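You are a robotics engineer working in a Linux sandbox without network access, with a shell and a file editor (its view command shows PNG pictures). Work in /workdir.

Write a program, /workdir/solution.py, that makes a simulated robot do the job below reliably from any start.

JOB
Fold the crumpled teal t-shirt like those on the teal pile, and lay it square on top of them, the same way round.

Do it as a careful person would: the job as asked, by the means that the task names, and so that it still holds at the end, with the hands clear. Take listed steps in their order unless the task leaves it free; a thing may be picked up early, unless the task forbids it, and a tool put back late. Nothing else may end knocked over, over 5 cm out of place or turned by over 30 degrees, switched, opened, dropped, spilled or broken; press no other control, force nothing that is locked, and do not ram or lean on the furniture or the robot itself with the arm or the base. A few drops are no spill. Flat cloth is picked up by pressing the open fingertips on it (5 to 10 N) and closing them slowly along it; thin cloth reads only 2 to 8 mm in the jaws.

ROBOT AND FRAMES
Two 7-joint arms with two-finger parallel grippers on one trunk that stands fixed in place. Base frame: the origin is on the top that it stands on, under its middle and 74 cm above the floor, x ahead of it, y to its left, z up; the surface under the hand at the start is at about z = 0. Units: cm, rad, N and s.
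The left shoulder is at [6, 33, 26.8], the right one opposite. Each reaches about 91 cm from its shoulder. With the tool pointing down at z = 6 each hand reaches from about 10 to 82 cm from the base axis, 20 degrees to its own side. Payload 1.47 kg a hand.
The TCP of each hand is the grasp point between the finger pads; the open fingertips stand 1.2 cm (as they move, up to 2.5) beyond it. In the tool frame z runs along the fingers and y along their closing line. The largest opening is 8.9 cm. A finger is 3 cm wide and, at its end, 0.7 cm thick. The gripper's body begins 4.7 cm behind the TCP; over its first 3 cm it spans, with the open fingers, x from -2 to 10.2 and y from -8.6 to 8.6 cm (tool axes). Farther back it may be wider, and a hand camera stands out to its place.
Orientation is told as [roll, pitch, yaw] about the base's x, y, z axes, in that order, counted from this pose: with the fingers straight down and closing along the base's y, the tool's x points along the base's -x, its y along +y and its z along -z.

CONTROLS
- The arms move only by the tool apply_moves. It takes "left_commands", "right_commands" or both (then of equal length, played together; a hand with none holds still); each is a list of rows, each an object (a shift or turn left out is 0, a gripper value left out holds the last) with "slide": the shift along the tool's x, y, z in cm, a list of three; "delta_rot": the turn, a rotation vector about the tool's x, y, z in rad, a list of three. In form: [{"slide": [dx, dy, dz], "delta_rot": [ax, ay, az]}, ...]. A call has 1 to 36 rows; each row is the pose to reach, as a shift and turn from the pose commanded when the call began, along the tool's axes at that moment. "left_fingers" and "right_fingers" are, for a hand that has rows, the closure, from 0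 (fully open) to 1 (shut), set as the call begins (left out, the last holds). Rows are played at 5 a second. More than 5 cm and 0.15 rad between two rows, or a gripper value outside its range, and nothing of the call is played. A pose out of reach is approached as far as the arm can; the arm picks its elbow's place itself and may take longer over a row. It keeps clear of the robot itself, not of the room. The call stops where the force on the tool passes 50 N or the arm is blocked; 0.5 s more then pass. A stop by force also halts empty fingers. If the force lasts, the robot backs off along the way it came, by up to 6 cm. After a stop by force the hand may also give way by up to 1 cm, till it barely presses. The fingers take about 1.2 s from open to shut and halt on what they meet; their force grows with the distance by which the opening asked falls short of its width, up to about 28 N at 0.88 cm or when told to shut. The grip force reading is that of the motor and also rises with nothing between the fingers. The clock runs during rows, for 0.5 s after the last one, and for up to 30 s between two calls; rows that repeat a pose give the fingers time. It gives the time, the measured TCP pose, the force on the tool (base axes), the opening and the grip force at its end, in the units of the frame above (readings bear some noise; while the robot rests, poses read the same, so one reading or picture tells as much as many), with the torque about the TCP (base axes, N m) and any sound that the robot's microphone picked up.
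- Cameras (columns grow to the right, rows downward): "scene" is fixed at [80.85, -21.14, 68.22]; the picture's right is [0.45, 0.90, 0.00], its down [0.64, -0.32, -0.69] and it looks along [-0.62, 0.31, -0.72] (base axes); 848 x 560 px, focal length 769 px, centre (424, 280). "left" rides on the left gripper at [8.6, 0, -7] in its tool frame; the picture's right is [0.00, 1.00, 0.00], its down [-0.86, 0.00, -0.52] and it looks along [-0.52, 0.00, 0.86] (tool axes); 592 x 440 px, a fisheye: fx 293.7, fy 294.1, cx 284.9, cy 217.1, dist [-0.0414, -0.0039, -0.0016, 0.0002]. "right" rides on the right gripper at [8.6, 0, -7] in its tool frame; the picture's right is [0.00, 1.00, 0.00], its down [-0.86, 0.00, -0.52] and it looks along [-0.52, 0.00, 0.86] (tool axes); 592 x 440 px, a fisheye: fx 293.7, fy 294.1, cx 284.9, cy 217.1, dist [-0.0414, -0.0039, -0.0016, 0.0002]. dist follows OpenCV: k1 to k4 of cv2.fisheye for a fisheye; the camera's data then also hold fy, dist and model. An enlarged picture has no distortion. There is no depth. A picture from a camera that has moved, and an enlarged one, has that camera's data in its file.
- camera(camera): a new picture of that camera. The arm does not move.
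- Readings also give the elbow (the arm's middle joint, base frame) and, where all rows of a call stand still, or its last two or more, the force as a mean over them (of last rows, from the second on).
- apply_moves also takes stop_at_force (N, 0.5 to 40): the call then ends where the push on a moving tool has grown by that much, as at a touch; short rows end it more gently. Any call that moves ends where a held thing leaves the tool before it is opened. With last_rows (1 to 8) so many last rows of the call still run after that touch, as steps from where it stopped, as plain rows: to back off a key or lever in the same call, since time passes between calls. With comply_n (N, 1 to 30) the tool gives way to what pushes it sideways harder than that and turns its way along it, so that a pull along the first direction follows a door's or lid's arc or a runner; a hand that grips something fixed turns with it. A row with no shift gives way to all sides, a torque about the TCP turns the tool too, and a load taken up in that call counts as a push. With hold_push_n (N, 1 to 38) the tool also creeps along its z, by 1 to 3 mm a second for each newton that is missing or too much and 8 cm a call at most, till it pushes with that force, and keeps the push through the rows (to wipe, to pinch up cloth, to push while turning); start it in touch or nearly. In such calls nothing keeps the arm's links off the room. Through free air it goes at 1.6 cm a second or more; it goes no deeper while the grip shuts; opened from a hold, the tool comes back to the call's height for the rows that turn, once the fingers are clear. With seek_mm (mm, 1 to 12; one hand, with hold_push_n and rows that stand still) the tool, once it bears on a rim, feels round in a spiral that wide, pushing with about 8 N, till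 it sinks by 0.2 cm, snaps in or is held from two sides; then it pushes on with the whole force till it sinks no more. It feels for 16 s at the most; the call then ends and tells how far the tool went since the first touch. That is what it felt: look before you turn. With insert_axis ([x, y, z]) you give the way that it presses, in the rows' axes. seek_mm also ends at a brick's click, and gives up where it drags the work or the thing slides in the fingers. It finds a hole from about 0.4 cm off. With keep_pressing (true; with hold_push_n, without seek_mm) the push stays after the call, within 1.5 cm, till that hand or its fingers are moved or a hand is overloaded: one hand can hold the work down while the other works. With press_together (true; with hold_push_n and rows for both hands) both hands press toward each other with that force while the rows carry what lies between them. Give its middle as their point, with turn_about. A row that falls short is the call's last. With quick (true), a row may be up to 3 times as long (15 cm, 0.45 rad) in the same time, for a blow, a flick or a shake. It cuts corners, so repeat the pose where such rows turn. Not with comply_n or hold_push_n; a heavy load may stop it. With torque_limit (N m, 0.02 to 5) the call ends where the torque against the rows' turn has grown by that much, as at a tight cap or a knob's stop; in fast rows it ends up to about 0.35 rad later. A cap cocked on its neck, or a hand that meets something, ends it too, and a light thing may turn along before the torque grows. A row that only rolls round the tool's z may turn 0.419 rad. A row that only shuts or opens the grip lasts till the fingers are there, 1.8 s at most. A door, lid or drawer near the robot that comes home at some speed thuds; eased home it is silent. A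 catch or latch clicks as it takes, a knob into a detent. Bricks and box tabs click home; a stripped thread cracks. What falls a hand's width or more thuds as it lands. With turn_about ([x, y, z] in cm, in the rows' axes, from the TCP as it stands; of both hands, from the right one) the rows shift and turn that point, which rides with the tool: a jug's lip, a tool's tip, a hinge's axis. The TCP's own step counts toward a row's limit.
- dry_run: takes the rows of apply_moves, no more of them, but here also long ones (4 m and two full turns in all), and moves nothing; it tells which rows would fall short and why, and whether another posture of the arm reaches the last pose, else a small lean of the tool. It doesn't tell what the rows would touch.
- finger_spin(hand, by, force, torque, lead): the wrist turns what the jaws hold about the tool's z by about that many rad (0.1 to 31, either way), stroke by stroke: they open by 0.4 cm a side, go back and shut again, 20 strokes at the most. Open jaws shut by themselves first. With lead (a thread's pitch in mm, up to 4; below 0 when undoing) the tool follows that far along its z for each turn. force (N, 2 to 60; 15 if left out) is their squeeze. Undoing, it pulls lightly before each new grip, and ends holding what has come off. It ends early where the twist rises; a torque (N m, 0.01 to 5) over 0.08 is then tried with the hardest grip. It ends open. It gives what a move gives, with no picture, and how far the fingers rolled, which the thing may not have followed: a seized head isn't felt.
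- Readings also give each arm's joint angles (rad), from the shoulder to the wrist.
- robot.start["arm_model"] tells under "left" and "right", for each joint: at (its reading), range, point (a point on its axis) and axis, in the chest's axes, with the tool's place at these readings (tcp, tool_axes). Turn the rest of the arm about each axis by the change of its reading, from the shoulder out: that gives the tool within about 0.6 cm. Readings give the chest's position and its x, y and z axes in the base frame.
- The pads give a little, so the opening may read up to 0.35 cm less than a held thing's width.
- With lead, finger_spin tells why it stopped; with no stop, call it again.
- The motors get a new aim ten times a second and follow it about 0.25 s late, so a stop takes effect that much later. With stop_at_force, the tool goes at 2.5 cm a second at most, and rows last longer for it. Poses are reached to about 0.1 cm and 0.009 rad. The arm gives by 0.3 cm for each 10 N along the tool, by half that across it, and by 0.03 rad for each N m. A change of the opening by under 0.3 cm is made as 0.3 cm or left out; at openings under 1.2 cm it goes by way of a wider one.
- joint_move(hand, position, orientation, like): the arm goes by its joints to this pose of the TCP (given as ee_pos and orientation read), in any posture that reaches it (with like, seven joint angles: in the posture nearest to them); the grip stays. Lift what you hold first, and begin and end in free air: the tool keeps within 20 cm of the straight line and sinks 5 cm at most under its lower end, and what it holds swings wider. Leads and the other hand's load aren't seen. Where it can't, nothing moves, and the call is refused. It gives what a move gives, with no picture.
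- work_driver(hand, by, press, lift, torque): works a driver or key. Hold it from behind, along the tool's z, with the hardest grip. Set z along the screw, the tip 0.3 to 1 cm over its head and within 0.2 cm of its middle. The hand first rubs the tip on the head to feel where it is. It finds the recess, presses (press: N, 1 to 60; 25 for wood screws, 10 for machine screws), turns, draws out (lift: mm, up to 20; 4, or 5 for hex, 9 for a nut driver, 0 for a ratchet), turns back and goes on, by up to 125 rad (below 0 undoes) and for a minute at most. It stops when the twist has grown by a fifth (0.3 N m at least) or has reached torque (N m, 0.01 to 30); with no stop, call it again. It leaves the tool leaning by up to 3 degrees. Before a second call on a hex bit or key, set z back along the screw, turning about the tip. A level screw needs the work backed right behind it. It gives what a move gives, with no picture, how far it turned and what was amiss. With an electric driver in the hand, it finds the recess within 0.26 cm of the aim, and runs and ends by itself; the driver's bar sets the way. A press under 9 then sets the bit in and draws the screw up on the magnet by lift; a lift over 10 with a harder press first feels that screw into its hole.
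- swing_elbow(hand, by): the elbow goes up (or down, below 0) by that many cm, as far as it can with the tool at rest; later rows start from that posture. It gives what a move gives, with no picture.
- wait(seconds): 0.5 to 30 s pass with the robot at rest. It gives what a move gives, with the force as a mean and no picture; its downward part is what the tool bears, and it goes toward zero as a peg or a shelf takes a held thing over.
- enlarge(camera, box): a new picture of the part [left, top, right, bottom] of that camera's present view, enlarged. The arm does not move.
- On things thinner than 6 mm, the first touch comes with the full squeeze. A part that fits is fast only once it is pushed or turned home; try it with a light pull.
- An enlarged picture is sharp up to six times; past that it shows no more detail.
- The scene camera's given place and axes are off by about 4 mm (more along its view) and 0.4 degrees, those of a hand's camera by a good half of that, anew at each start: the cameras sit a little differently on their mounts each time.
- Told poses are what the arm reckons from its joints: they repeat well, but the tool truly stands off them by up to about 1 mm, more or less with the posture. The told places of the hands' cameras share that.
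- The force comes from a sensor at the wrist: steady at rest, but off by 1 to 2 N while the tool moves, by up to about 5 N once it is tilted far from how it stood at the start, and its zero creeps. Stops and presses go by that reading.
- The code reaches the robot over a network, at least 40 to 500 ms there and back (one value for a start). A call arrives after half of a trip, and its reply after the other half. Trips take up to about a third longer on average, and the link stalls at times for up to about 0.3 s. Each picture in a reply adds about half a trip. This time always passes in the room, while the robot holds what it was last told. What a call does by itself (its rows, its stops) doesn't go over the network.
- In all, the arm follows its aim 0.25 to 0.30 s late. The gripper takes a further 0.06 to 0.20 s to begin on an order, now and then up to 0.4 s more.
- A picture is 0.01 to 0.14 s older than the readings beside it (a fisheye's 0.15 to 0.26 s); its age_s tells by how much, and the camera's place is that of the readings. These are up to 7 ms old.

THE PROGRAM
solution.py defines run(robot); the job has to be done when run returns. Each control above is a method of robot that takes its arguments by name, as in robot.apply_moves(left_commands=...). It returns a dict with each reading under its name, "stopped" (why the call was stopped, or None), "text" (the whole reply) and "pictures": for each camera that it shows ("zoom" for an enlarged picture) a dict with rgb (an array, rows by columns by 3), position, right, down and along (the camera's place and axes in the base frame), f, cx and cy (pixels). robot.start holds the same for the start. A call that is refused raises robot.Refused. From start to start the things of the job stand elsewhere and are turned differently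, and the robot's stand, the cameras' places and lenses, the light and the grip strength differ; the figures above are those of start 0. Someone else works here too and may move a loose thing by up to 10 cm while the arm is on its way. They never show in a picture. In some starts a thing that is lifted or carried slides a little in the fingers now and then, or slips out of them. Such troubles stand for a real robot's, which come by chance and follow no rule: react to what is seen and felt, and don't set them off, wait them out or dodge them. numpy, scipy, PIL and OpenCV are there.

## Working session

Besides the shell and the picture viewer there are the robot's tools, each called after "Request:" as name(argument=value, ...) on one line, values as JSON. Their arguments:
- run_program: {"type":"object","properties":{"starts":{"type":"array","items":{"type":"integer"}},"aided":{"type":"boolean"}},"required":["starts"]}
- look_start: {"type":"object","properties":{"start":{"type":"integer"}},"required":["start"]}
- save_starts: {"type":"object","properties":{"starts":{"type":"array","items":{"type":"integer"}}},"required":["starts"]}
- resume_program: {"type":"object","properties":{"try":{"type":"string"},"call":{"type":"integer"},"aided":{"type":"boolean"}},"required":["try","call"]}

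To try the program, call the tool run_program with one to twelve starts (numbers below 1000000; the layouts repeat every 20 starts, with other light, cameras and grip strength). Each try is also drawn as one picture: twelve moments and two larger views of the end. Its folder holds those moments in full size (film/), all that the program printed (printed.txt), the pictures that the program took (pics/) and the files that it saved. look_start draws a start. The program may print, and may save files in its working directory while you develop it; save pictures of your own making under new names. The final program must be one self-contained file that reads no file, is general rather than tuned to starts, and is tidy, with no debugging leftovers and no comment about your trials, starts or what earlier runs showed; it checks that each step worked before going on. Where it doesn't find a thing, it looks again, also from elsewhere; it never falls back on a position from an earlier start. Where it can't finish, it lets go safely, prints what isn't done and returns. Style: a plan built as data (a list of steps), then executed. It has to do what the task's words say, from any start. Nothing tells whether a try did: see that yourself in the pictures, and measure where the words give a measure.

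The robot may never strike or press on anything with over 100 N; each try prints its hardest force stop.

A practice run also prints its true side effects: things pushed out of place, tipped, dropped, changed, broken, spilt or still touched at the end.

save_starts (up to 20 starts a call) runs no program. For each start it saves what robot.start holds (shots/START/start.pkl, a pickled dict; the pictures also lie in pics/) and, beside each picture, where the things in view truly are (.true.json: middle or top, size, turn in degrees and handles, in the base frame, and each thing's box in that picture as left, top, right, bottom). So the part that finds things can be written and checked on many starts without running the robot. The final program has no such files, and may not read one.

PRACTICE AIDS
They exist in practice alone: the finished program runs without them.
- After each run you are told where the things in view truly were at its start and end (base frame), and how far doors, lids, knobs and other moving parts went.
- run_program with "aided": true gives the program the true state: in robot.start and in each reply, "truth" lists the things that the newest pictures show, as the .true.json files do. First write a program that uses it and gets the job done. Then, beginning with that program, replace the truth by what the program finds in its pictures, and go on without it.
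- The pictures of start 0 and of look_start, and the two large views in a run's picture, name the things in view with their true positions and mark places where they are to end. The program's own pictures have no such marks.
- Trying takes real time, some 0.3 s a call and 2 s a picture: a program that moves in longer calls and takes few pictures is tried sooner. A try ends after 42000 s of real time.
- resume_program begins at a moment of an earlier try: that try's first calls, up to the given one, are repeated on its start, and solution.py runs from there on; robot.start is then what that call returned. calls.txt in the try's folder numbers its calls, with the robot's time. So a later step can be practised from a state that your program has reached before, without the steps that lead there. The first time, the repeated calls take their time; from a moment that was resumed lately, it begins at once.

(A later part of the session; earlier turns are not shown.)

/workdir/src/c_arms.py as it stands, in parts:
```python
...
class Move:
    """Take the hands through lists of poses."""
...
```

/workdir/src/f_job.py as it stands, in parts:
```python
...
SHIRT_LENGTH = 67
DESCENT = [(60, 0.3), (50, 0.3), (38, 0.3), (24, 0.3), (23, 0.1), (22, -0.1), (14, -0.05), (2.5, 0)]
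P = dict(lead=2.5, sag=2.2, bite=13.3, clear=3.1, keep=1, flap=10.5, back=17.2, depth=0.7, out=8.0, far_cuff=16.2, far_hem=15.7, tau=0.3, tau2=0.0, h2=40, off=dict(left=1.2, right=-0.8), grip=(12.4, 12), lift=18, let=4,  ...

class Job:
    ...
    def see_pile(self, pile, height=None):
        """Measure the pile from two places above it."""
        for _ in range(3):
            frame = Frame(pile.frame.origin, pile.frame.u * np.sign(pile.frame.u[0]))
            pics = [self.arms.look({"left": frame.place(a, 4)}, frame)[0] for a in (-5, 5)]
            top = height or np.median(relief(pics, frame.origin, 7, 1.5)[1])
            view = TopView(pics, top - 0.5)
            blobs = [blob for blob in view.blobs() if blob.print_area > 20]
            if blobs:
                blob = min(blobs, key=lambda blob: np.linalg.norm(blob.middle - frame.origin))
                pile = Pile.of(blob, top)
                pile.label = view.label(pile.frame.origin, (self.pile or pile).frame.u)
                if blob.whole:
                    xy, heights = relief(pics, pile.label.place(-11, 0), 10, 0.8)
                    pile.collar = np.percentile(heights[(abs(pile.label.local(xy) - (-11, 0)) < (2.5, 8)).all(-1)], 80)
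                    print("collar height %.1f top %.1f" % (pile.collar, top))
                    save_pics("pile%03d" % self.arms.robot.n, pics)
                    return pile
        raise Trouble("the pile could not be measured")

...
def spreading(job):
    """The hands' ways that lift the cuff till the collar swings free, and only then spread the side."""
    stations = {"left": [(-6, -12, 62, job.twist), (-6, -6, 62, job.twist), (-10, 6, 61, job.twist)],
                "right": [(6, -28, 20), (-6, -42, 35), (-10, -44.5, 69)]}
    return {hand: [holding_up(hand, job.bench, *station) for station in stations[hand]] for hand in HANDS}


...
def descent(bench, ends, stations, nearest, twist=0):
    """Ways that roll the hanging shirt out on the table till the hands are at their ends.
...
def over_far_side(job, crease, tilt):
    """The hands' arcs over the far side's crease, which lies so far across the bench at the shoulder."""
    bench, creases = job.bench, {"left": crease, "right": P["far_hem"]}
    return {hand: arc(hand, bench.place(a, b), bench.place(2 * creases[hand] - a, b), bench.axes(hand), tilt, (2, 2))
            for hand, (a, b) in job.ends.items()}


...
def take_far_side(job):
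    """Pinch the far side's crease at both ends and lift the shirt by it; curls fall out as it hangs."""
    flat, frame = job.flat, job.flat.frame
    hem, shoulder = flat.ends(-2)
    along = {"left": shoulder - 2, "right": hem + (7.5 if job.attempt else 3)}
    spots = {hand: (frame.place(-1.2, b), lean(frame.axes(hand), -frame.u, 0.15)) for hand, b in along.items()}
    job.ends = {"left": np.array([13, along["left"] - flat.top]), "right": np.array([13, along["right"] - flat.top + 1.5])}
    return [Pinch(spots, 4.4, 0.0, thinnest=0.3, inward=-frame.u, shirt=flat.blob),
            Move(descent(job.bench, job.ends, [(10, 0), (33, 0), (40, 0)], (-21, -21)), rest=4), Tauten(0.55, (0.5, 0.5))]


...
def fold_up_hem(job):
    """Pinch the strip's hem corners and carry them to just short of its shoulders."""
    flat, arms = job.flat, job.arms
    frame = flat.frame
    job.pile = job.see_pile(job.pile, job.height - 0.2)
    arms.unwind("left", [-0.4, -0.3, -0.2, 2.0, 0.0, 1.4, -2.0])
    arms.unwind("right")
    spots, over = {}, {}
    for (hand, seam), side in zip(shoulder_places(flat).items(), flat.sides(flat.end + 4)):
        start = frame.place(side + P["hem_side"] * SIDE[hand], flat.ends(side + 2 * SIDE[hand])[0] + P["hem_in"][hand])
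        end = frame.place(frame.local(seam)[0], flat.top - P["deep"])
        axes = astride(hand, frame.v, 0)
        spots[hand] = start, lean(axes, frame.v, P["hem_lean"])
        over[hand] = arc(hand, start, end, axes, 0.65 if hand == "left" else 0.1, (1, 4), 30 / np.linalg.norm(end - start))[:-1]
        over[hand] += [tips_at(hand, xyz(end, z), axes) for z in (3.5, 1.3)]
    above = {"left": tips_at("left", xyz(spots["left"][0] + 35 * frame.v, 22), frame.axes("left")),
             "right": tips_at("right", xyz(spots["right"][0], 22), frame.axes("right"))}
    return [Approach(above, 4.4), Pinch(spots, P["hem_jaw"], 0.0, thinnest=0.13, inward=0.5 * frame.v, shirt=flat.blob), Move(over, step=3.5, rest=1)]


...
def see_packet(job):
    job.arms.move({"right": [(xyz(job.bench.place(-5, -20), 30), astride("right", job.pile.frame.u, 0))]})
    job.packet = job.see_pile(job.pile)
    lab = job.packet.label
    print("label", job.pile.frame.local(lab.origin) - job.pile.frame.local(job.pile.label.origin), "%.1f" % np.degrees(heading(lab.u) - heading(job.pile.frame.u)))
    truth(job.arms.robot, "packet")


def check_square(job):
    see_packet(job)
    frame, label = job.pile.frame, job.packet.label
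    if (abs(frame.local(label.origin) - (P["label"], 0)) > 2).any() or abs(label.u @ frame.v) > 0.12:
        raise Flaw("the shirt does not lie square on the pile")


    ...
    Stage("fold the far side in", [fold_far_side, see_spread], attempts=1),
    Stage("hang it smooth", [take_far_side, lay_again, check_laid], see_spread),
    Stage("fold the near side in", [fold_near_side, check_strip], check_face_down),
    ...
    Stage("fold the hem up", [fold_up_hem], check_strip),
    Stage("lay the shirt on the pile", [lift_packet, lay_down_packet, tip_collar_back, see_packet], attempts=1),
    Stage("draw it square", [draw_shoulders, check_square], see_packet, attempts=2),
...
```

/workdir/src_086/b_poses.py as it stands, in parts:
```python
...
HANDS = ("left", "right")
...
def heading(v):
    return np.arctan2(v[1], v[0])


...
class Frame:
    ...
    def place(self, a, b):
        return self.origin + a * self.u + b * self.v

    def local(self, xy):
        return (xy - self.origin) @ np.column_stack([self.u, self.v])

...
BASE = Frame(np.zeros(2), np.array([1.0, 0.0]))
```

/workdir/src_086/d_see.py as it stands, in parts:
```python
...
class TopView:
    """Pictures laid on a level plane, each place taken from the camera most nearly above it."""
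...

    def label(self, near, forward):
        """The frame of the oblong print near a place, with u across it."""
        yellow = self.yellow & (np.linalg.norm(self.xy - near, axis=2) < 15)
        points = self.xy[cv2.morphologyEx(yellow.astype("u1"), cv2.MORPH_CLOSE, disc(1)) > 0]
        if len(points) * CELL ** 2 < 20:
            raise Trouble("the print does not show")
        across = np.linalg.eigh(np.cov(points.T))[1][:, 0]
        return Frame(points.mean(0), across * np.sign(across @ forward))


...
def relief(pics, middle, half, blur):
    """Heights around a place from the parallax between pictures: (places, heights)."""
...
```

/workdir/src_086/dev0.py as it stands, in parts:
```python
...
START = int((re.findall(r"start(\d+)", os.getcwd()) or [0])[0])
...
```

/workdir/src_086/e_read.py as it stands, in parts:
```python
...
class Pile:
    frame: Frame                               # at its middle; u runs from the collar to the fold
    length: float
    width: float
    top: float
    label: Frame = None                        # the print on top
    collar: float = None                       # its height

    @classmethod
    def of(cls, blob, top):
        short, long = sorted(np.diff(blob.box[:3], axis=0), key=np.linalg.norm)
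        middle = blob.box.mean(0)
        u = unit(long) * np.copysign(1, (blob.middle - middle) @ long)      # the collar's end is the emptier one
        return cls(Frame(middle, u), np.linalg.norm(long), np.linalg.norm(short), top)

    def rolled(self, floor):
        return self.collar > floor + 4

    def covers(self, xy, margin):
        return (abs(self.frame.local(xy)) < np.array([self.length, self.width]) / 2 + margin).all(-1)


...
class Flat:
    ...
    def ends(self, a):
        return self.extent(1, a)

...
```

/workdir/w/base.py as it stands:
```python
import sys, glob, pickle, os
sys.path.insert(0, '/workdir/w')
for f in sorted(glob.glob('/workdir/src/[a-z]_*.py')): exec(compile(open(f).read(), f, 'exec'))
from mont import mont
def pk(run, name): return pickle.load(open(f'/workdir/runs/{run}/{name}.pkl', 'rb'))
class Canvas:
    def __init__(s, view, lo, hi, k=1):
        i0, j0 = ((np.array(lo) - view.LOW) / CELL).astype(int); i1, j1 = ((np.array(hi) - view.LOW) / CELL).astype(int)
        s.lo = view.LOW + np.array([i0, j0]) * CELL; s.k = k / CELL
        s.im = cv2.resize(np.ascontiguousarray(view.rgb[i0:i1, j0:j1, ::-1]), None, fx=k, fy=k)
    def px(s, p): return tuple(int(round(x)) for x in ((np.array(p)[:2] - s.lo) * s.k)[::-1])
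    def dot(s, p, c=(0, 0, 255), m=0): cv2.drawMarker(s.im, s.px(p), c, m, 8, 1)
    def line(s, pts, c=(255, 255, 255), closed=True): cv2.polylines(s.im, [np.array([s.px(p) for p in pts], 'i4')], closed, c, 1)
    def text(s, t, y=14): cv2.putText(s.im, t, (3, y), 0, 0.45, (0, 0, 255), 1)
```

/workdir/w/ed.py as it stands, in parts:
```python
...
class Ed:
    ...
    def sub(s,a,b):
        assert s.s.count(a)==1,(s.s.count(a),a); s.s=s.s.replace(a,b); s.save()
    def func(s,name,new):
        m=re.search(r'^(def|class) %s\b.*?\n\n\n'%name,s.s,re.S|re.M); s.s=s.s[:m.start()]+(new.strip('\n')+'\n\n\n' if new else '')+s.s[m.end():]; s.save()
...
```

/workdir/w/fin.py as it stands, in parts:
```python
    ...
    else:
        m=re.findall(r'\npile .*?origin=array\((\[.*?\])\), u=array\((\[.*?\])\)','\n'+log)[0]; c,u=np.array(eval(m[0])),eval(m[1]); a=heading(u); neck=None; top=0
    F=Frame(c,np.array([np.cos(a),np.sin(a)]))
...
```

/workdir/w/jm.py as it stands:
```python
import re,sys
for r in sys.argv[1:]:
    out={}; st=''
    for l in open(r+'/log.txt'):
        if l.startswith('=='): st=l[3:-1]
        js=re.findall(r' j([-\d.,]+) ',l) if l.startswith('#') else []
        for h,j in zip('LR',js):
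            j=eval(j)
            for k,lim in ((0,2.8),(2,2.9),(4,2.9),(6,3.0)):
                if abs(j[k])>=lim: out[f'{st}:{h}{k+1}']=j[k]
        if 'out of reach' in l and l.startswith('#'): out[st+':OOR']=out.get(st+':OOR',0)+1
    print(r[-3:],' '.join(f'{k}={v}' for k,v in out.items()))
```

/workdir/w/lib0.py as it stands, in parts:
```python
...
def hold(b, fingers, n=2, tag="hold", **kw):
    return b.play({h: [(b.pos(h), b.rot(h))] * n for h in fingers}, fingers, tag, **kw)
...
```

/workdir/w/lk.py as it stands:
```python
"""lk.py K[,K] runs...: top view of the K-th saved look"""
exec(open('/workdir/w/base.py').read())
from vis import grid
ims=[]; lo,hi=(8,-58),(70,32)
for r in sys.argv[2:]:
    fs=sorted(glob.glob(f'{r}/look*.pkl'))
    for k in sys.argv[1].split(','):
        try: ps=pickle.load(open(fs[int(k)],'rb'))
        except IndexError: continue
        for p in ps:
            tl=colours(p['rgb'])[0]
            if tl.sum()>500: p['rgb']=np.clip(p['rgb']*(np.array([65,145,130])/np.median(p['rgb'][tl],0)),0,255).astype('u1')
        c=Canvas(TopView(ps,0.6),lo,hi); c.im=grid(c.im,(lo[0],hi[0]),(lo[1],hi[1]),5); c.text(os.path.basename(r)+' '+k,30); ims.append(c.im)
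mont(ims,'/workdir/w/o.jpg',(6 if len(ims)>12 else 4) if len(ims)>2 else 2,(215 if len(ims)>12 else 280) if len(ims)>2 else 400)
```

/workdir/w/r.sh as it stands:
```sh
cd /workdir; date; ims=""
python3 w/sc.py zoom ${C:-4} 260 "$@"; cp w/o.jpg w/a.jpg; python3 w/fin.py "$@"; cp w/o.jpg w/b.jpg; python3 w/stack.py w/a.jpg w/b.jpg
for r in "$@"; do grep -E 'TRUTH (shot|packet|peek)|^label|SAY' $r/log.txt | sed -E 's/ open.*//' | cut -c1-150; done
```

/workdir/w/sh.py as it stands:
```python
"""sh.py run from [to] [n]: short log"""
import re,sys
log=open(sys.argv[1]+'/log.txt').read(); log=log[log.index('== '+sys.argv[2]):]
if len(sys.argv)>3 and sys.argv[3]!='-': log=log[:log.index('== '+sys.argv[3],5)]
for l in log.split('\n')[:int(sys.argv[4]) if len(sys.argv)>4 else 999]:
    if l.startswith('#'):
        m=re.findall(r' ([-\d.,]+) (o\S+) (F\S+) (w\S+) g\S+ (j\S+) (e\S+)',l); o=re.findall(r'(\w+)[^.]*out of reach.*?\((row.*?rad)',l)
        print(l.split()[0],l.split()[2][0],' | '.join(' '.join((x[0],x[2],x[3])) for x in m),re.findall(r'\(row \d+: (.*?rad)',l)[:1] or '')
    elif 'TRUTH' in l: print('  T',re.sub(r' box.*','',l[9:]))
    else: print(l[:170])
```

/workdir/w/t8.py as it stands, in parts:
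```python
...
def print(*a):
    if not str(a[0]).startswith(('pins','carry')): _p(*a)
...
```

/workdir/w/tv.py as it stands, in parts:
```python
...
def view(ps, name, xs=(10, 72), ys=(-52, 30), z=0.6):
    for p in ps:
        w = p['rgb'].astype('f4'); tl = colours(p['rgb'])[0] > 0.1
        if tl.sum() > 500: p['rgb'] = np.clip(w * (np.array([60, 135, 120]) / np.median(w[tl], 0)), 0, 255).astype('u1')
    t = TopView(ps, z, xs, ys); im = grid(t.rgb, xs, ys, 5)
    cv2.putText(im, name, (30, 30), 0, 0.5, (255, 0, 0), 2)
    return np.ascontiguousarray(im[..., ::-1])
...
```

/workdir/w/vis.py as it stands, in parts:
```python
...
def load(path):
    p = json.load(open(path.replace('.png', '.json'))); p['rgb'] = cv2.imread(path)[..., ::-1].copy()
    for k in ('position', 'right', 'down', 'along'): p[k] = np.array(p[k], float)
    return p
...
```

```bash
cd /workdir && cat > w/x.py <<'EOF'
from ed import Ed
e=Ed('f_job.py')
e.sub('DESCENT = [(60, 0.3), (50, 0.3), (38, 0.3), (24, 0.3), (23, 0.1), (22, -0.1), (14, -0.05), (2.5, 0)]',
'''COLLAR_DOWN = [(60, 0.23), (50, 0.23), (38, 0.23), (24, 0.23)]
HEM_DOWN = [(23, 0.08), (22, -0.08), (14, -0.04), (2.5, 0)]''')
e.func('lay_out','''
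def side_at_far_edge(span):
    """Where on the bench the cuff and the hem corner lie, so far apart, when the shirt is spread."""
    return {"left": np.array([32.3, -10.8]), "right": np.array([24.3, -10.8 - np.sqrt(span ** 2 - 8 ** 2)])}


def lay_out(job):
    """Lay the shirt down away from the robot, and raise the side that the hands hold."""
    bench, job.ends = job.bench, side_at_far_edge(job.span + P["late"])
    nearest = bench.local(BASE.origin)[0] + np.array([23, 16])
    down = descent(bench, side_at_far_edge(job.span + P["early"]), COLLAR_DOWN, nearest, job.twist)
    return [Move({hand: down[hand][:1] for hand in HANDS}, rest=2),
            Move({hand: down[hand][1:] + way for hand, way in descent(bench, job.ends, HEM_DOWN, nearest, job.twist).items()}),
            Move({hand: way[:4] for hand, way in over_far_side(job, P["far_cuff"], 0).items()}, step=3, rest=1)]
''')
e.sub('(-10, 6, 61, job.twist)','(-10, 7, 61, job.twist)')
e.sub('(-10, -44.5, 69)','(-10, -45.5, 68)')
e.sub('''hem + (7.5 if job.attempt else 3)}''','''max(hem + (7 if job.attempt else 3), flat.ends(-13)[0] + 1)}''')
e.sub('[take_far_side, lay_again, check_laid], see_spread)','[take_far_side, lay_again, check_laid], see_spread, attempts=2)')
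e.sub('hem_in=dict(left=0.4, right=-0.2)','hem_in=0.3'); e.sub('P["hem_in"][hand]','P["hem_in"]')
e.sub('''                    xy, heights = relief(pics, pile.label.place(-11, 0), 10, 0.8)
                    pile.collar = np.percentile(heights[(abs(pile.label.local(xy) - (-11, 0)) < (2.5, 8)).all(-1)], 80)
                    print("collar height %.1f top %.1f" % (pile.collar, top))
''','''                    print("collar height 0 top %.1f" % top)
                    pile.pics = pics
''')
e.sub('''def check_square(job):''','''def follow_pile(job):
    """The pile's collar still shows beyond the packet's, and tells how far the pile was dragged along."""
    see_packet(job)
    pile = job.pile
    blob = TopView(job.packet.pics, pile.top - 0.5).nearest_with_print(pile.frame.origin)
    dragged = -pile.length / 2 - pile.frame.local(blob.outline)[:, 0].min()
    print("dragged %.1f" % dragged)
    if dragged > 0.6:
        pile.frame.origin = pile.frame.place(-dragged, 0)


def check_square(job):''')
e.sub('tip_collar_back, see_packet]','tip_collar_back, follow_pile]')
e.sub('''            blobs = [blob for blob in view.blobs() if blob.print_area > 20]
            if blobs:
                blob = min(blobs, key=lambda blob: np.linalg.norm(blob.middle - frame.origin))
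''','''            blob = view.nearest_with_print(frame.origin)
            if blob:
''')
e=Ed('d_see.py')
e.sub('''    def label(self, near, forward):''','''    def nearest_with_print(self, place):
        blobs = [blob for blob in self.blobs() if blob.print_area > 20]
        return min(blobs, key=lambda blob: np.linalg.norm(blob.middle - place), default=None)

    def label(self, near, forward):''')
e=Ed('e_read.py')
e.sub('''    collar: float = None                       # its height
''','''    pics: list = None                          # that it was measured in
''')
e.sub('''    def rolled(self, floor):
        return self.collar > floor + 4

''','')
EOF
cd w && python3 x.py && cd .. && cat > w/v.py <<'EOF'
def vary():
    P["late"] = 1.5; P["early"] = (-1, 1)[START % 2]
def resume2(job):
    pass
EOF
sh mk.sh; cat > w/t10.py <<'EOF'
exec(open('/workdir/w/base.py').read())
import re
for r in sys.argv[1:]:
    fs=sorted(glob.glob(f'{r}/pile*.pkl')); log=open(f'{r}/log.txt').read()
    if '\nend' not in log: continue
    c=np.array(eval(re.findall(r'\npile .*?origin=array\((\[.*?\])',log)[0])); h=float(re.findall(r'felt (\S+)',log)[0])-0.2
    p=Pile.of(TopView(pickle.load(open(fs[1],'rb')),h-.5).nearest_with_print(c),h)
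    b=TopView(pickle.load(open(fs[2],'rb')),h-.5).nearest_with_print(c)
    print(r[-3:],p.frame.origin.round(1),np.degrees(heading(p.frame.u)).round(1),p.length.round(1),p.width.round(1),(-p.length/2-p.frame.local(b.outline)[:,0].min()).round(1))
EOF
python3 w/t10.py runs/088*; for r in runs/088*; do echo $r $(stat -c %y $r/look015.pkl $r/log.txt | cut -c12-16); done
```

```text
290 [47.5 44.8] 0.0 35.0 28.0 2.4
291 [43.  45.6] 1.7 35.6 28.4 0.0
292 [38.  45.3] 0.0 35.2 28.2 0.2
293 [47.6 45.2] 0.0 35.2 28.0 0.0
294 [47.6 45.4] 0.0 35.2 28.0 0.0
295 [47.3 44.7] 0.0 35.0 27.8 0.0
296 [42.5 49.9] 0.9 35.3 28.3 0.2
298 [47.1 50. ] 0.0 35.4 28.0 0.0
299 [42.5 50.2] 0.0 34.6 27.6 0.0
304 [46.9 50.1] 0.0 35.0 27.8 0.0
307 [47.5 34.8] 0.0 35.4 28.0 -0.0
runs/088_start290 13:23 15:12
runs/088_start291 13:23 14:52
runs/088_start292 13:23 15:08
runs/088_start293 13:23 15:20
runs/088_start294 13:23 14:52
runs/088_start295 13:23 15:07
runs/088_start296 13:23 14:53
runs/088_start298 13:23 14:56
runs/088_start299 13:23 15:04
runs/088_start301 13:23 15:06
runs/088_start304 13:23 14:52
runs/088_start307 13:23 14:58
```

Request:
run_program(starts=[300,302,303,306,308,309,310,312,313,315,321,327])

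```text
start 300: the program ran to its end; ended at 269 s after 148 calls; force stops 0; side effects: none; picture: runs/089_start300/film.png
truly, at the start (base frame, cm): teal t-shirt middle [47.2, 4.0, 2.0], its own corners (two of the hem, then the upper outer ends) [[60.3, 6.1, 0.2], [56.1, 9.0, 0.2], [55.6, 5.8, 0.5], [50.9, 10.1, 6.8]], the middle of its top edge [44.0, -20.5, 0.8], 26% lying open; folded teal t-shirt middle [47.0, 45.0, 2.9], turned 91.0 degrees; folded teal t-shirt middle [46.4, 45.7, 0.9], turned 89.0 degrees
truly, at the end (base frame, cm): teal t-shirt middle [51.2, 44.8, 5.3], its own corners (two of the hem, then the upper outer ends) [[39.1, 40.0, 5.3], [39.8, 54.9, 4.5], [47.6, 48.7, 4.4], [47.6, 46.1, 4.8]], the middle of its top edge [31.5, 44.6, 4.1], 30% lying open; folded teal t-shirt middle [46.5, 45.0, 2.9], turned 91.0 degrees; folded teal t-shirt middle [45.9, 45.8, 0.9], turned 88.0 degrees

start 302: the program ran to its end; ended at 298 s after 144 calls; force stops 0; side effects: none; picture: runs/089_start302/film.png
truly, at the start (base frame, cm): teal t-shirt middle [48.5, 1.2, 2.0], its own corners (two of the hem, then the upper outer ends) [[61.0, 5.4, 0.2], [56.3, 7.6, 0.2], [56.4, 4.4, 0.5], [51.0, 7.8, 6.8]], the middle of its top edge [49.3, -23.5, 0.8], 26% lying open; folded teal t-shirt middle [47.0, 45.0, 2.9], turned 91.0 degrees; folded teal t-shirt middle [46.4, 45.7, 0.9], turned 89.0 degrees
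truly, at the end (base frame, cm): teal t-shirt middle [50.0, 45.1, 5.2], its own corners (two of the hem, then the upper outer ends) [[36.2, 38.1, 5.2], [37.0, 54.8, 4.6], [45.2, 47.0, 4.4], [42.4, 47.2, 5.8]], the middle of its top edge [31.7, 44.6, 4.1], 29% lying open; folded teal t-shirt middle [47.0, 45.0, 2.9], turned 91.0 degrees; folded teal t-shirt middle [46.4, 45.7, 0.9], turned 89.0 degrees

start 303: the program ran to its end; ended at 298 s after 147 calls; force stops 0; side effects: none; picture: runs/089_start303/film.png
truly, at the start (base frame, cm): teal t-shirt middle [51.4, -4.4, 2.0], its own corners (two of the hem, then the upper outer ends) [[64.6, -3.5, 0.2], [60.6, -0.2, 0.2], [59.9, -3.4, 0.5], [55.6, 1.3, 6.8]], the middle of its top edge [46.0, -28.6, 0.8], 26% lying open; folded teal t-shirt middle [47.0, 45.0, 2.9], turned 91.0 degrees; folded teal t-shirt middle [46.4, 45.7, 0.9], turned 89.0 degrees
truly, at the end (base frame, cm): teal t-shirt middle [50.3, 45.1, 5.3], its own corners (two of the hem, then the upper outer ends) [[39.0, 36.6, 4.6], [39.3, 53.9, 5.7], [46.5, 46.2, 4.9], [44.7, 45.1, 6.4]], the middle of its top edge [31.3, 45.0, 4.1], 29% lying open; folded teal t-shirt middle [47.0, 45.0, 2.9], turned 91.0 degrees; folded teal t-shirt middle [46.4, 45.7, 0.9], turned 89.0 degrees

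start 306: the program ran to its end; ended at 262 s after 144 calls; force stops 0; side effects: none; picture: runs/089_start306/film.png
truly, at the start (base frame, cm): teal t-shirt middle [49.4, -3.4, 2.0], its own corners (two of the hem, then the upper outer ends) [[62.5, -1.5, 0.2], [58.3, 1.5, 0.2], [57.7, -1.7, 0.5], [53.1, 2.7, 6.8]], the middle of its top edge [45.8, -27.9, 0.8], 26% lying open; folded teal t-shirt middle [47.0, 44.9, 2.9], turned 91.0 degrees; folded teal t-shirt middle [46.4, 45.7, 0.9], turned 89.0 degrees
truly, at the end (base frame, cm): teal t-shirt middle [49.0, 44.8, 5.2], its own corners (two of the hem, then the upper outer ends) [[35.9, 36.8, 4.3], [35.9, 51.2, 4.4], [45.2, 44.4, 4.4], [40.2, 47.6, 6.1]], the middle of its top edge [30.4, 45.8, 4.1], 30% lying open; folded teal t-shirt middle [47.0, 44.9, 2.9], turned 91.0 degrees; folded teal t-shirt middle [46.4, 45.7, 0.9], turned 89.0 degrees

start 308: the program ran to its end; ended at 278 s after 142 calls; force stops 0; side effects: none; picture: runs/089_start308/film.png
truly, at the start (base frame, cm): teal t-shirt middle [43.0, 5.1, 2.0], its own corners (two of the hem, then the upper outer ends) [[55.2, 10.2, 0.2], [50.4, 12.1, 0.2], [50.7, 8.8, 0.5], [45.1, 11.9, 6.8]], the middle of its top edge [45.5, -19.5, 0.8], 26% lying open; folded teal t-shirt middle [42.0, 49.9, 2.9], turned 91.0 degrees; folded teal t-shirt middle [41.4, 50.7, 0.9], turned 89.0 degrees
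truly, at the end (base frame, cm): teal t-shirt middle [44.0, 49.5, 5.2], its own corners (two of the hem, then the upper outer ends) [[31.7, 45.4, 4.4], [33.0, 54.8, 4.9], [39.9, 50.6, 4.4], [34.5, 54.1, 6.0]], the middle of its top edge [25.1, 49.2, 4.1], 30% lying open; folded teal t-shirt middle [42.0, 49.9, 2.9], turned 91.0 degrees; folded teal t-shirt middle [41.4, 50.7, 0.9], turned 89.0 degrees

start 309: the program ran to its end; ended at 250 s after 146 calls; force stops 0; side effects: none; picture: runs/089_start309/film.png
truly, at the start (base frame, cm): teal t-shirt middle [47.6, -0.4, 2.0], its own corners (two of the hem, then the upper outer ends) [[60.8, -1.4, 0.2], [57.3, 2.4, 0.2], [56.1, -0.6, 0.5], [52.5, 4.7, 6.8]], the middle of its top edge [38.8, -23.6, 0.8], 26% lying open
truly, at the end (base frame, cm): teal t-shirt middle [50.7, 45.0, 5.6], its own corners (two of the hem, then the upper outer ends) [[40.4, 35.2, 4.7], [36.2, 53.7, 4.1], [45.0, 39.5, 4.7], [45.3, 52.1, 6.1]], the middle of its top edge [31.3, 42.6, 4.1], 28% lying open; folded teal t-shirt middle [47.0, 44.9, 2.9], turned 91.0 degrees; folded teal t-shirt middle [46.4, 45.7, 0.9], turned 89.0 degrees

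start 310: the program ran to its end; ended at 329 s after 164 calls; force stops 0; side effects: none; picture: runs/089_start310/film.png
truly, at the start (base frame, cm): teal t-shirt middle [45.5, -2.1, 2.0], its own corners (two of the hem, then the upper outer ends) [[58.3, 0.7, 0.2], [53.9, 3.4, 0.2], [53.7, 0.1, 0.5], [48.7, 4.2, 6.8]], the middle of its top edge [43.7, -26.8, 0.8], 26% lying open; folded teal t-shirt middle [47.0, 45.0, 2.9], turned 91.0 degrees; folded teal t-shirt middle [46.4, 45.7, 0.9], turned 89.0 degrees
truly, at the end (base frame, cm): teal t-shirt middle [51.3, 42.4, 5.9], its own corners (two of the hem, then the upper outer ends) [[43.0, 36.0, 4.1], [50.4, 45.1, 5.2], [50.8, 58.6, 4.0], [48.1, 43.7, 4.7]], the middle of its top edge [31.6, 45.0, 4.1], 27% lying open; folded teal t-shirt middle [47.0, 45.0, 2.9], turned 91.0 degrees; folded teal t-shirt middle [46.4, 45.7, 0.9], turned 89.0 degrees
draw it square: the shirt does not lie square on the pile
draw it square: the shirt does not lie square on the pile

start 312: the program ran to its end; ended at 237 s after 139 calls; force stops 0; side effects: none; picture: runs/089_start312/film.png
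truly, at the start (base frame, cm): teal t-shirt middle [43.6, -1.8, 2.0], its own corners (two of the hem, then the upper outer ends) [[56.6, 0.2, 0.2], [52.4, 3.2, 0.2], [51.9, -0.1, 0.5], [47.2, 4.3, 6.8]], the middle of its top edge [40.2, -26.3, 0.8], 26% lying open; folded teal t-shirt middle [37.0, 44.9, 2.9], turned 91.0 degrees; folded teal t-shirt middle [36.4, 45.7, 0.9], turned 89.0 degrees
truly, at the end (base frame, cm): teal t-shirt middle [39.1, 44.0, 5.0], its own corners (two of the hem, then the upper outer ends) [[26.1, 37.6, 4.1], [27.4, 51.3, 4.6], [35.8, 46.5, 4.4], [29.9, 47.6, 5.8]], the middle of its top edge [20.6, 43.1, 4.1], 31% lying open; folded teal t-shirt middle [37.0, 44.9, 2.9], turned 91.0 degrees; folded teal t-shirt middle [36.4, 45.7, 0.9], turned 89.0 degrees

start 313: the program ran to its end; ended at 249 s after 147 calls; force stops 0; side effects: none; picture: runs/089_start313/film.png
truly, at the start (base frame, cm): teal t-shirt middle [47.3, 2.7, 2.0], its own corners (two of the hem, then the upper outer ends) [[60.5, 3.3, 0.2], [56.6, 6.7, 0.1], [55.8, 3.6, 0.5], [51.5, 8.4, 6.8]], the middle of its top edge [41.4, -21.3, 0.8], 26% lying open; folded teal t-shirt middle [47.0, 45.0, 2.9], turned 91.0 degrees; folded teal t-shirt middle [46.4, 45.7, 0.9], turned 89.0 degrees
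truly, at the end (base frame, cm): teal t-shirt middle [49.7, 45.0, 5.3], its own corners (two of the hem, then the upper outer ends) [[36.5, 39.8, 4.4], [37.7, 54.2, 4.6], [47.6, 45.9, 4.4], [40.6, 50.1, 5.7]], the middle of its top edge [31.2, 44.3, 4.1], 28% lying open; folded teal t-shirt middle [46.5, 45.0, 2.9], turned 90.0 degrees; folded teal t-shirt middle [46.2, 45.7, 0.9], turned 88.0 degrees

start 315: the program ran to its end; ended at 242 s after 147 calls; force stops 0; side effects: none; picture: runs/089_start315/film.png
truly, at the start (base frame, cm): teal t-shirt middle [48.3, 0.2, 2.0], its own corners (two of the hem, then the upper outer ends) [[61.4, 2.3, 0.2], [57.1, 5.2, 0.2], [56.7, 2.0, 0.5], [51.9, 6.3, 6.8]], the middle of its top edge [45.2, -24.4, 0.8], 26% lying open; folded teal t-shirt middle [47.0, 44.9, 2.9], turned 91.0 degrees; folded teal t-shirt middle [46.4, 45.7, 0.9], turned 89.0 degrees
truly, at the end (base frame, cm): teal t-shirt middle [49.4, 44.8, 5.2], its own corners (two of the hem, then the upper outer ends) [[36.6, 40.2, 5.0], [38.5, 54.1, 5.1], [44.5, 45.3, 4.4], [42.5, 47.1, 5.8]], the middle of its top edge [30.6, 44.6, 4.1], 29% lying open; folded teal t-shirt middle [47.0, 44.9, 2.9], turned 91.0 degrees; folded teal t-shirt middle [46.4, 45.7, 0.9], turned 89.0 degrees

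start 321: the program ran to its end; ended at 286 s after 165 calls; force stops 0; side effects: none; picture: runs/089_start321/film.png
truly, at the start (base frame, cm): teal t-shirt middle [46.5, -11.9, 2.0], its own corners (two of the hem, then the upper outer ends) [[59.4, -9.2, 0.2], [55.0, -6.4, 0.2], [54.7, -9.7, 0.5], [49.8, -5.6, 6.8]], the middle of its top edge [44.5, -36.6, 0.8], 26% lying open; folded teal t-shirt middle [42.0, 34.9, 2.9], turned 91.0 degrees; folded teal t-shirt middle [41.4, 35.7, 0.9], turned 89.0 degrees
truly, at the end (base frame, cm): teal t-shirt middle [44.0, 33.6, 5.0], its own corners (two of the hem, then the upper outer ends) [[30.1, 28.2, 4.4], [31.8, 42.4, 5.4], [40.4, 34.7, 4.4], [36.6, 38.5, 5.6]], the middle of its top edge [25.3, 31.7, 4.1], 32% lying open; folded teal t-shirt middle [42.0, 34.9, 2.9], turned 91.0 degrees; folded teal t-shirt middle [41.4, 35.7, 0.9], turned 89.0 degrees
draw it square: the shirt does not lie square on the pile
draw it square: the shirt does not lie square on the pile

start 327: the program ran to its end; ended at 296 s after 145 calls; force stops 0; side effects: none; picture: runs/089_start327/film.png
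truly, at the start (base frame, cm): teal t-shirt middle [49.2, -9.0, 2.0], its own corners (two of the hem, then the upper outer ends) [[62.4, -8.9, 0.2], [58.7, -5.4, 0.2], [57.7, -8.5, 0.5], [53.7, -3.5, 6.8]], the middle of its top edge [42.3, -32.8, 0.8], 26% lying open; folded teal t-shirt middle [47.0, 35.0, 2.9], turned 91.0 degrees; folded teal t-shirt middle [46.4, 35.7, 0.9], turned 89.0 degrees
truly, at the end (base frame, cm): teal t-shirt middle [49.2, 34.5, 5.1], its own corners (two of the hem, then the upper outer ends) [[35.4, 29.2, 4.5], [35.2, 44.7, 4.4], [47.5, 34.7, 4.8], [42.6, 39.0, 5.2]], the middle of its top edge [30.7, 34.1, 4.1], 30% lying open; folded teal t-shirt middle [47.0, 34.9, 2.9], turned 91.0 degrees; folded teal t-shirt middle [46.4, 35.7, 0.9], turned 89.0 degrees
```

```bash
cd /workdir && cp -r src src_089 && python3 - <<'EOF'
s=open('w/fin.py').read()
s=s.replace("c,u=np.array(eval(m[0])),eval(m[1]); a=heading(u); neck=None","c=np.array({1:(42,35),4:(47,50),7:(47,35),8:(42,50),16:(42,50),19:(42,50),11:(42,45),12:(37,45),18:(47,50)}.get(int(r.split('start')[1])%20,(47,45)),float); a=np.radians(1); neck=None")
open('w/fin.py','w').write(s)
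EOF
python3 w/jm.py runs/089* | grep -v '^... $'; for r in runs/089*; do echo ${r: -3} $(grep -hE "^(label|dragged|span)" $r/log.txt | cut -c1-26); done; python3 w/fin.py runs/089* | cut -c1-85; cp w/o.jpg w/o1.jpg; python3 w/lk.py 1,2 runs/089_start*[02468] runs/089_start*[13579]
```

```text
302 lay_down_packet:R7=3.0
308 lay_down_packet:R7=3.1 lay_down_packet:L7=-3.0 tip_collar_back:L7=-3.0 draw_shoulders:OOR=1
315 check_strip:OOR=2
300 span 54.5041845947418 label [ 2.17 -1.14] -0.3 dragged 0.4 label [-0.15 -1.3 ] -0.5
302 span 54.59163590176531 label [ 2.4 -0.66] -1.1 dragged 0.0 label [-0.85 -0.78] 1.3
303 span 54.2763613099163 label [2.89 0.24] 2.4 dragged 0.0 label [-1. -0.11] 2.3
306 span 54.28827844325352 label [2.81 0.18] -1.7 dragged -0.2 label [-1.54 0.32] -0.4
308 span 56.72043820178295 label [ 3.69 -0.69] -1.3 dragged 0.0 label [-1.37 -1.11] 0.9
309 span 56.894199093118075 label [ 1.55 -1.29] -1.6 dragged -0.0 label [-0.42 -1.61] 1.9
310 span 56.81839209676218 label [ 2.18 -2.17] -10.5 dragged 0.0 label [-1.12 -2.8 ] -2.9 label [-1.4 -3.04] -6.4
312 span 54.471006092638696 label [ 3.51 -1.07] -3.0 dragged -0.0 label [-1.31 -1.65] -0.9
313 span 56.78491186488739 label [ 2.96 -1.77] -6.2 dragged 0.4 label [-1.38 -0.89] 0.5
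315 span 54.21928859424244 label [ 3.11 -0.77] 0.0 dragged 0.0 label [-0.92 -0.54] 0.9
321 span 56.99783312926173 label [ 2.6 -1.81] -0.9 dragged 0.0 label [-0.85 -2.56] -0.4 label [-1.23 -2.79] 0.2
327 span 54.757122738932004 label [ 3.09 -1.04] -2.2 dragged -0.2 label [-1.16 -0.96] -1.2
089_start300 u -17.2..20.0 (37.2) v -14.0..14.0 (28.0) fill 0.93 h [4.8 6.6 7.4] top 
089_start302 u -16.9..19.4 (36.2) v -14.0..14.8 (28.8) fill 0.92 h [5.4 6.4 7.2] top 
089_start303 u -17.2..19.9 (37.1) v -13.8..14.2 (28.0) fill 0.92 h [5.2 6.2 7.2] top 
089_start306 u -18.2..18.9 (37.1) v -14.2..14.2 (28.5) fill 0.91 h [4.6 5.6 6.4] top 
089_start308 u -18.2..18.5 (36.8) v -15.4..13.8 (29.1) fill 0.91 h [5.4 6.6 7. ] top 
089_start309 u -17.8..19.9 (37.6) v -13.6..13.9 (27.5) fill 0.90 h [5.2 6.6 7.6] top 
089_start310 u -17.9..18.9 (36.8) v -16.1..14.8 (30.9) fill 0.83 h [5.  7.  9.2] top 
089_start312 u -18.0..19.2 (37.2) v -16.1..13.8 (29.9) fill 0.92 h [5.4 6.2 6.8] top 
089_start313 u -17.1..20.0 (37.1) v -14.2..14.1 (28.4) fill 0.88 h [5.6 6.8 7.8] top 
089_start315 u -17.8..19.1 (36.9) v -14.1..13.9 (28.0) fill 0.92 h [4.6 5.4 6.2] top 
089_start321 u -18.1..18.6 (36.8) v -16.6..13.8 (30.4) fill 0.91 h [5.4 6.2 7. ] top 
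089_start327 u -18.2..18.5 (36.8) v -14.8..14.8 (29.5) fill 0.90 h [5.2 6.2 7. ] top 
```

View /workdir/w/o1.jpg

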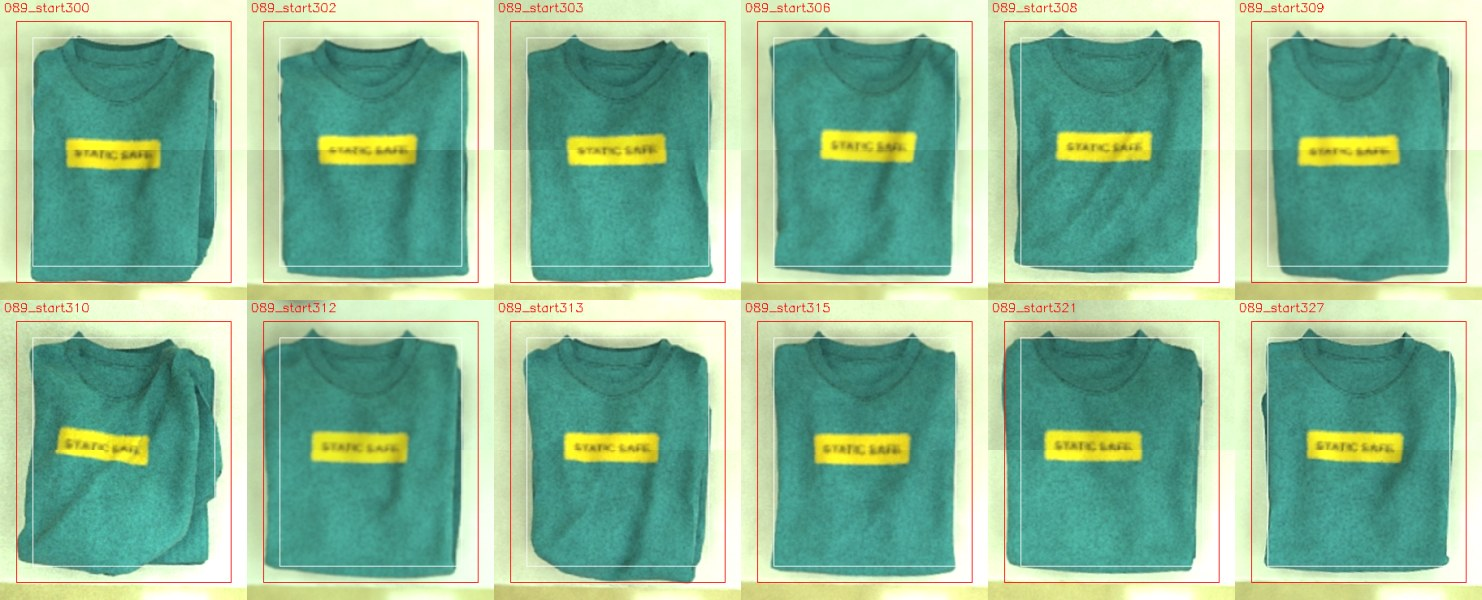

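View /workdir/w/o.jpg

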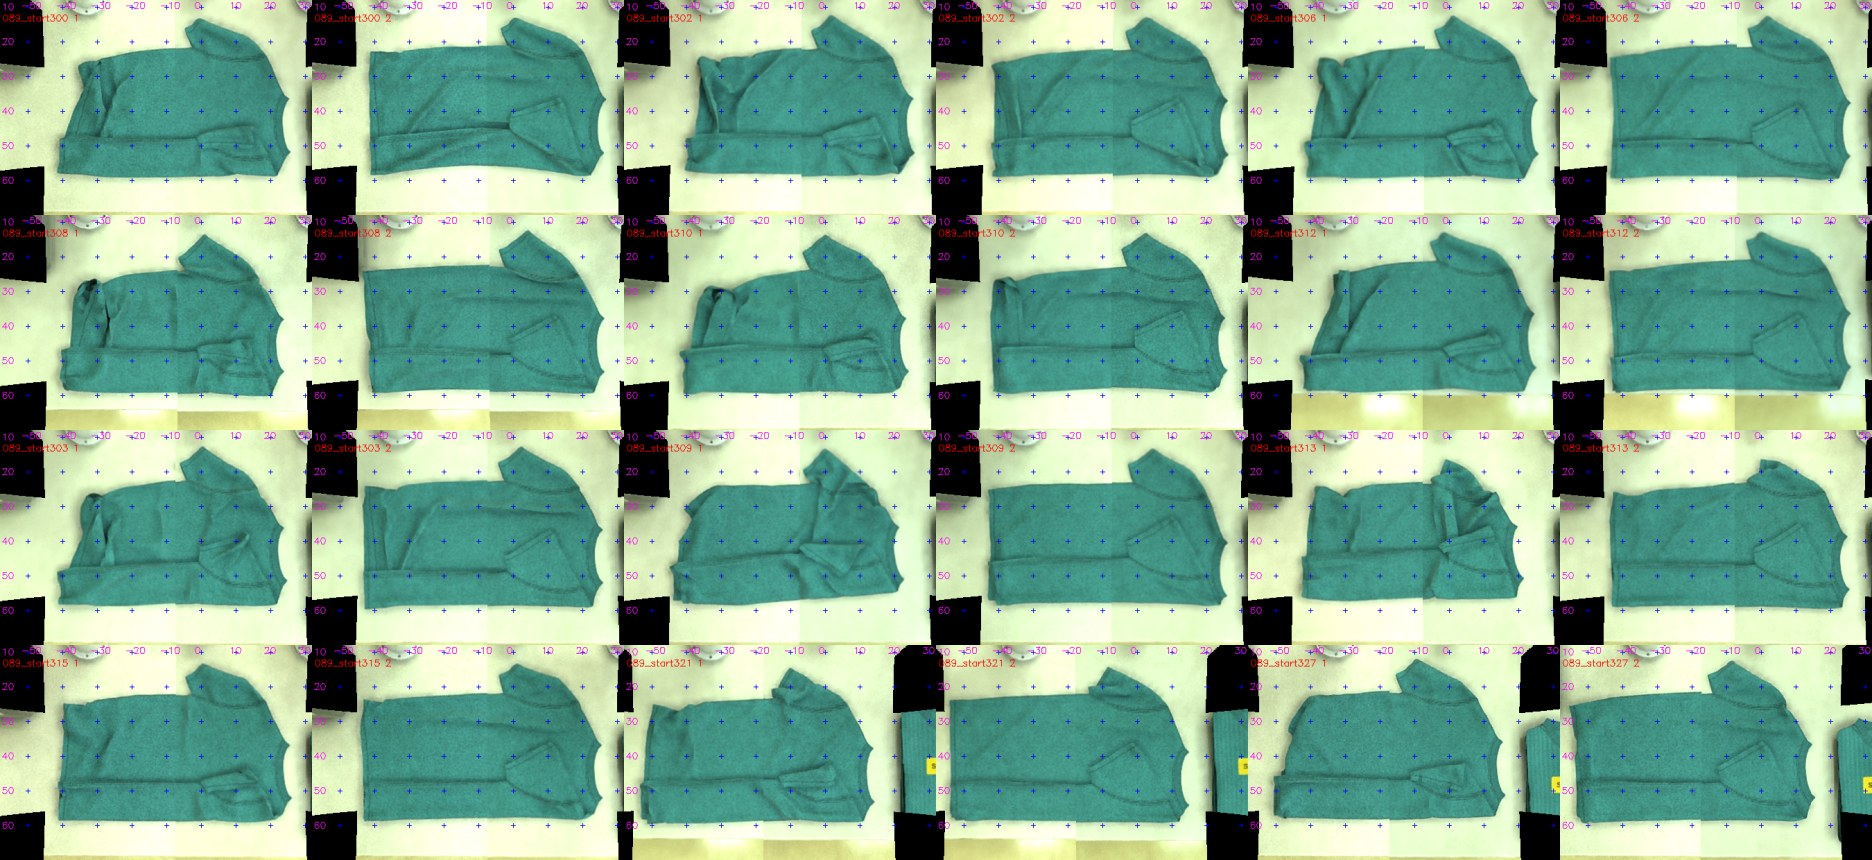

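```bash
cd /workdir; cat > w/co.py <<'EOF'
import re,sys
for r in sys.argv[1:]:
    log=open(f'{r}/log.txt').read()
    if '== fold_near_side' not in log or '\nlabel' not in log: continue
    a=re.findall(r'collar at \[\s*(\S+)\s+(\S+)\s*\] \[\s*(\S+)\s+(\S+)\s*\] (\S+)',log)[-1]
    pre,post=log.split('== fold_near_side',1)
    c=[float(x) for x in re.findall(r'\nflat .* collar \S+ (\S+) sides',pre)]
    s=eval(re.findall(r'\nflat .* sides (.*)',post.split('== bring_hem')[0])[-1])
    lab=re.findall(r'\nlabel \[\s*(\S+)\s+(\S+)\s*\]',log)
    print(r[-3:],'span',re.findall(r'span (\S+)',log)[-1][:4],'near',*a[:2],'far',*a[2:4],'crease',a[4][:4],'collar',' '.join('%.1f'%x for x in c),'w',' '.join('%.1f'%(b-a) for a,b in s[::2]),'lab',*[l[1] for l in lab])
EOF
python3 w/co.py runs/088* runs/089*; python3 w/sh.py runs/089_start310 fold_up_hem tip_collar_back | cut -c1-140 | tail -19
```

```text
290 span 54.8 near -9.7 -0.1 far 6.3 1.1 crease 14.4 collar -13.6 -13.5 -12.8 w 26.4 27.0 27.2 26.6 lab -0.18 -0.68
291 span 54.9 near -9.1 -0.7 far 5.9 0.9 crease 14.5 collar -14.3 -14.2 w 27.4 27.0 27.4 27.6 lab 0.71 0.13
292 span 53.1 near -10.3 0.9 far 6.3 0.5 crease 14.5 collar -14.9 -14.1 w 28.8 26.7 26.8 27.6 lab 1.63 2.33 1.52
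293 span 52.6 near -11.1 2.1 far 4.5 2.9 crease 14.5 collar -14.3 -14.2 -13.9 -13.1 w 27.0 26.8 28.2 27.2 lab 0.7 0.06
294 span 54.6 near -9.1 1.3 far 6.3 2.1 crease 15.5 collar -15.2 -14.1 w 27.2 27.2 27.8 27.2 lab 0.03 -0.19
295 span 54.9 near -6.9 0.3 far 7.7 0.9 crease 16.6 collar -15.1 -14.7 w 28.1 26.7 25.6 26.2 lab -0.39 -0.74
296 span 54.6 near -9.7 1.8 far 6.1 2. crease 15.4 collar -14.7 -13.7 w 27.0 27.2 27.6 27.0 lab 0.59 0.15
298 span 54.6 near -7.9 0.2 far 7.1 0.8 crease 15.8 collar -15.3 -14.2 w 28.2 27.6 27.4 26.6 lab -1.2 -1.26
299 span 54.5 near -6.9 0. far 7.7 0.4 crease 16.4 collar -15.0 -14.4 w 28.2 26.6 27.6 27.2 lab 0.9 0.08
304 span 54.7 near -7.9 -0.2 far 6.9 0.6 crease 15.6 collar -14.4 -13.2 w 27.6 25.8 25.8 27.6 lab -2.24 -1.79
307 span 54.7 near -10.7 0.1 far 5.1 0.9 crease 13.8 collar -13.5 -12.4 w 27.2 26.4 26.6 27.0 lab -0.4 -0.92
300 span 54.5 near -6.7 -0.7 far 8.5 -0.1 crease 16.2 collar -14.2 -12.2 w 28.0 25.5 23.5 28.1 lab -1.14 -1.3
302 span 54.5 near -6.5 -1.7 far 7.5 0.3 crease 15.8 collar -14.3 -13.5 w 27.0 26.2 26.8 26.8 lab -0.66 -0.78
303 span 54.2 near -7.1 -2.1 far 8.5 -1.5 crease 15.2 collar -14.3 -14.1 w 28.4 26.6 26.4 26.4 lab 0.24 -0.11
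306 span 54.2 near -6.1 -1.1 far 9.1 -0.7 crease 16.4 collar -14.0 -13.4 w 26.5 26.6 27.2 27.6 lab 0.18 0.32
308 span 56.7 near -4.9 -3.4 far 9.5 -3. crease 16.1 collar -14.2 -13.1 w 27.8 27.0 26.4 26.0 lab -0.69 -1.11
309 span 56.8 near -7.3 -4.9 far 7.9 -3.3 crease 13.7 collar -11.4 -9.6 w 24.9 24.5 24.6 26.2 lab -1.29 -1.61
310 span 56.8 near -5.1 -3.1 far 9.9 -1.9 crease 16.1 collar -13.4 -12.6 w 27.9 25.6 25.2 24.8 lab -2.17 -2.8 -3.04
312 span 54.4 near -7.8 -0.5 far 9. -1.1 crease 15.5 collar -13.8 -14.1 w 28.0 27.0 27.2 27.2 lab -1.07 -1.65
313 span 56.7 near -7.1 -6.7 far 7.7 -4.5 crease 12.9 collar -12.7 -12.7 w 26.6 24.6 23.6 25.3 lab -1.77 -0.89
315 span 54.2 near -5.7 -0.9 far 9.1 -0.1 crease 16.8 collar -14.2 -13.0 w 27.6 26.8 26.6 26.4 lab -0.77 -0.54
321 span 56.9 near -5.3 -1.9 far 9.9 -1.3 crease 16.6 collar -12.7 -12.5 w 27.1 26.8 26.5 25.4 lab -1.81 -2.56 -2.79
327 span 54.7 near -7.3 -0.9 far 8.1 -0.1 crease 15.7 collar -14.1 -13.9 w 28.4 27.0 27.4 27.2 lab -1.04 -0.96
#104 a 35.0,-27.8,7.8 F-0.4,-0.1,0.5 w3.64 | 55.5,-28.2,7.7 F-0.2,0.6,0.0 w3.59 
#107 a 34.9,-27.7,2.8 F0.5,-0.4,2.9 w3.64 | 55.6,-28.1,2.8 F-1.2,0.6,1.1 w3.59 
#108 a 35.1,-27.8,2.9 F0.2,1.0,6.4 w0.21 | 55.6,-28.1,2.8 F0.0,1.2,3.6 w0.23 
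#109 a 32.7,15.3,3.7 F0.5,-0.3,4.2 w0.21 | 56.3,15.1,3.7 F-1.1,0.0,1.5 w0.23 
== lift_packet
pins {'left': array([32.77, 15.39]), 'right': array([56.17, 15.16])} seams {'left': array([32.83, 22.  ]), 'right': array([56.25, 23.6 ])} j
#110 a 32.6,16.1,4.1 F0.0,-0.2,0.6 w2.21 | 56.3,15.8,4.1 F-0.2,0.1,-0.4 w2.24 
#111 a 32.8,17.2,4.1 F-0.1,-0.3,0.9 w4.39 | 56.1,17.0,4.2 F-0.3,0.3,-0.2 w4.45 
#112 a 32.8,18.3,3.7 F0.0,-0.1,0.7 w6.68 | 56.2,18.2,3.7 F-0.7,0.6,0.2 w6.63 
#113 a 32.8,19.6,3.0 F0.1,0.2,2.0 w8.89 | 56.2,19.4,3.0 F-0.9,0.5,0.7 w8.89 
#114 a 32.8,20.0,1.7 F-0.5,-0.7,1.9 w8.89 | 56.0,19.9,2.1 F-0.8,0.2,2.2 w8.92 
#115 a 33.0,15.9,3.2 F0.6,0.4,4.1 w0.68 | 55.6,15.6,3.3 F-0.8,0.0,4.7 w1.27 
#116 a 33.0,15.9,3.2 F0.4,0.4,5.4 w0.68 | 55.7,15.7,3.4 F-0.6,0.5,5.3 w0.83 
#117 a 46.8,53.7,39.4 F-0.6,-1.1,0.0 w0.6 | 46.5,29.4,38.6 F-0.5,1.7,-1.2 w0.73 
== lay_down_packet
#118 a 55.5,56.7,37.9 F-0.7,-1.8,0.5 w0.6 | 54.4,32.1,35.1 F0.1,2.8,-1.2 w0.73 
#119 a 65.1,56.7,29.1 F-1.0,-0.9,1.0 w0.6 | 63.9,32.1,26.3 F0.2,2.9,-1.3 w0.73 
#121 a 39.6,56.7,8.7 F-0.1,-0.4,0.5 w0.6 | 39.6,33.1,8.8 F0.3,1.0,0.0 w0.73 
```

```bash
cd /workdir && python3 w/lk.py -3,-2,-1 runs/089_start310 runs/089_start321 runs/089_start300 runs/089_start312 && echo ok
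```

```text
ok
```

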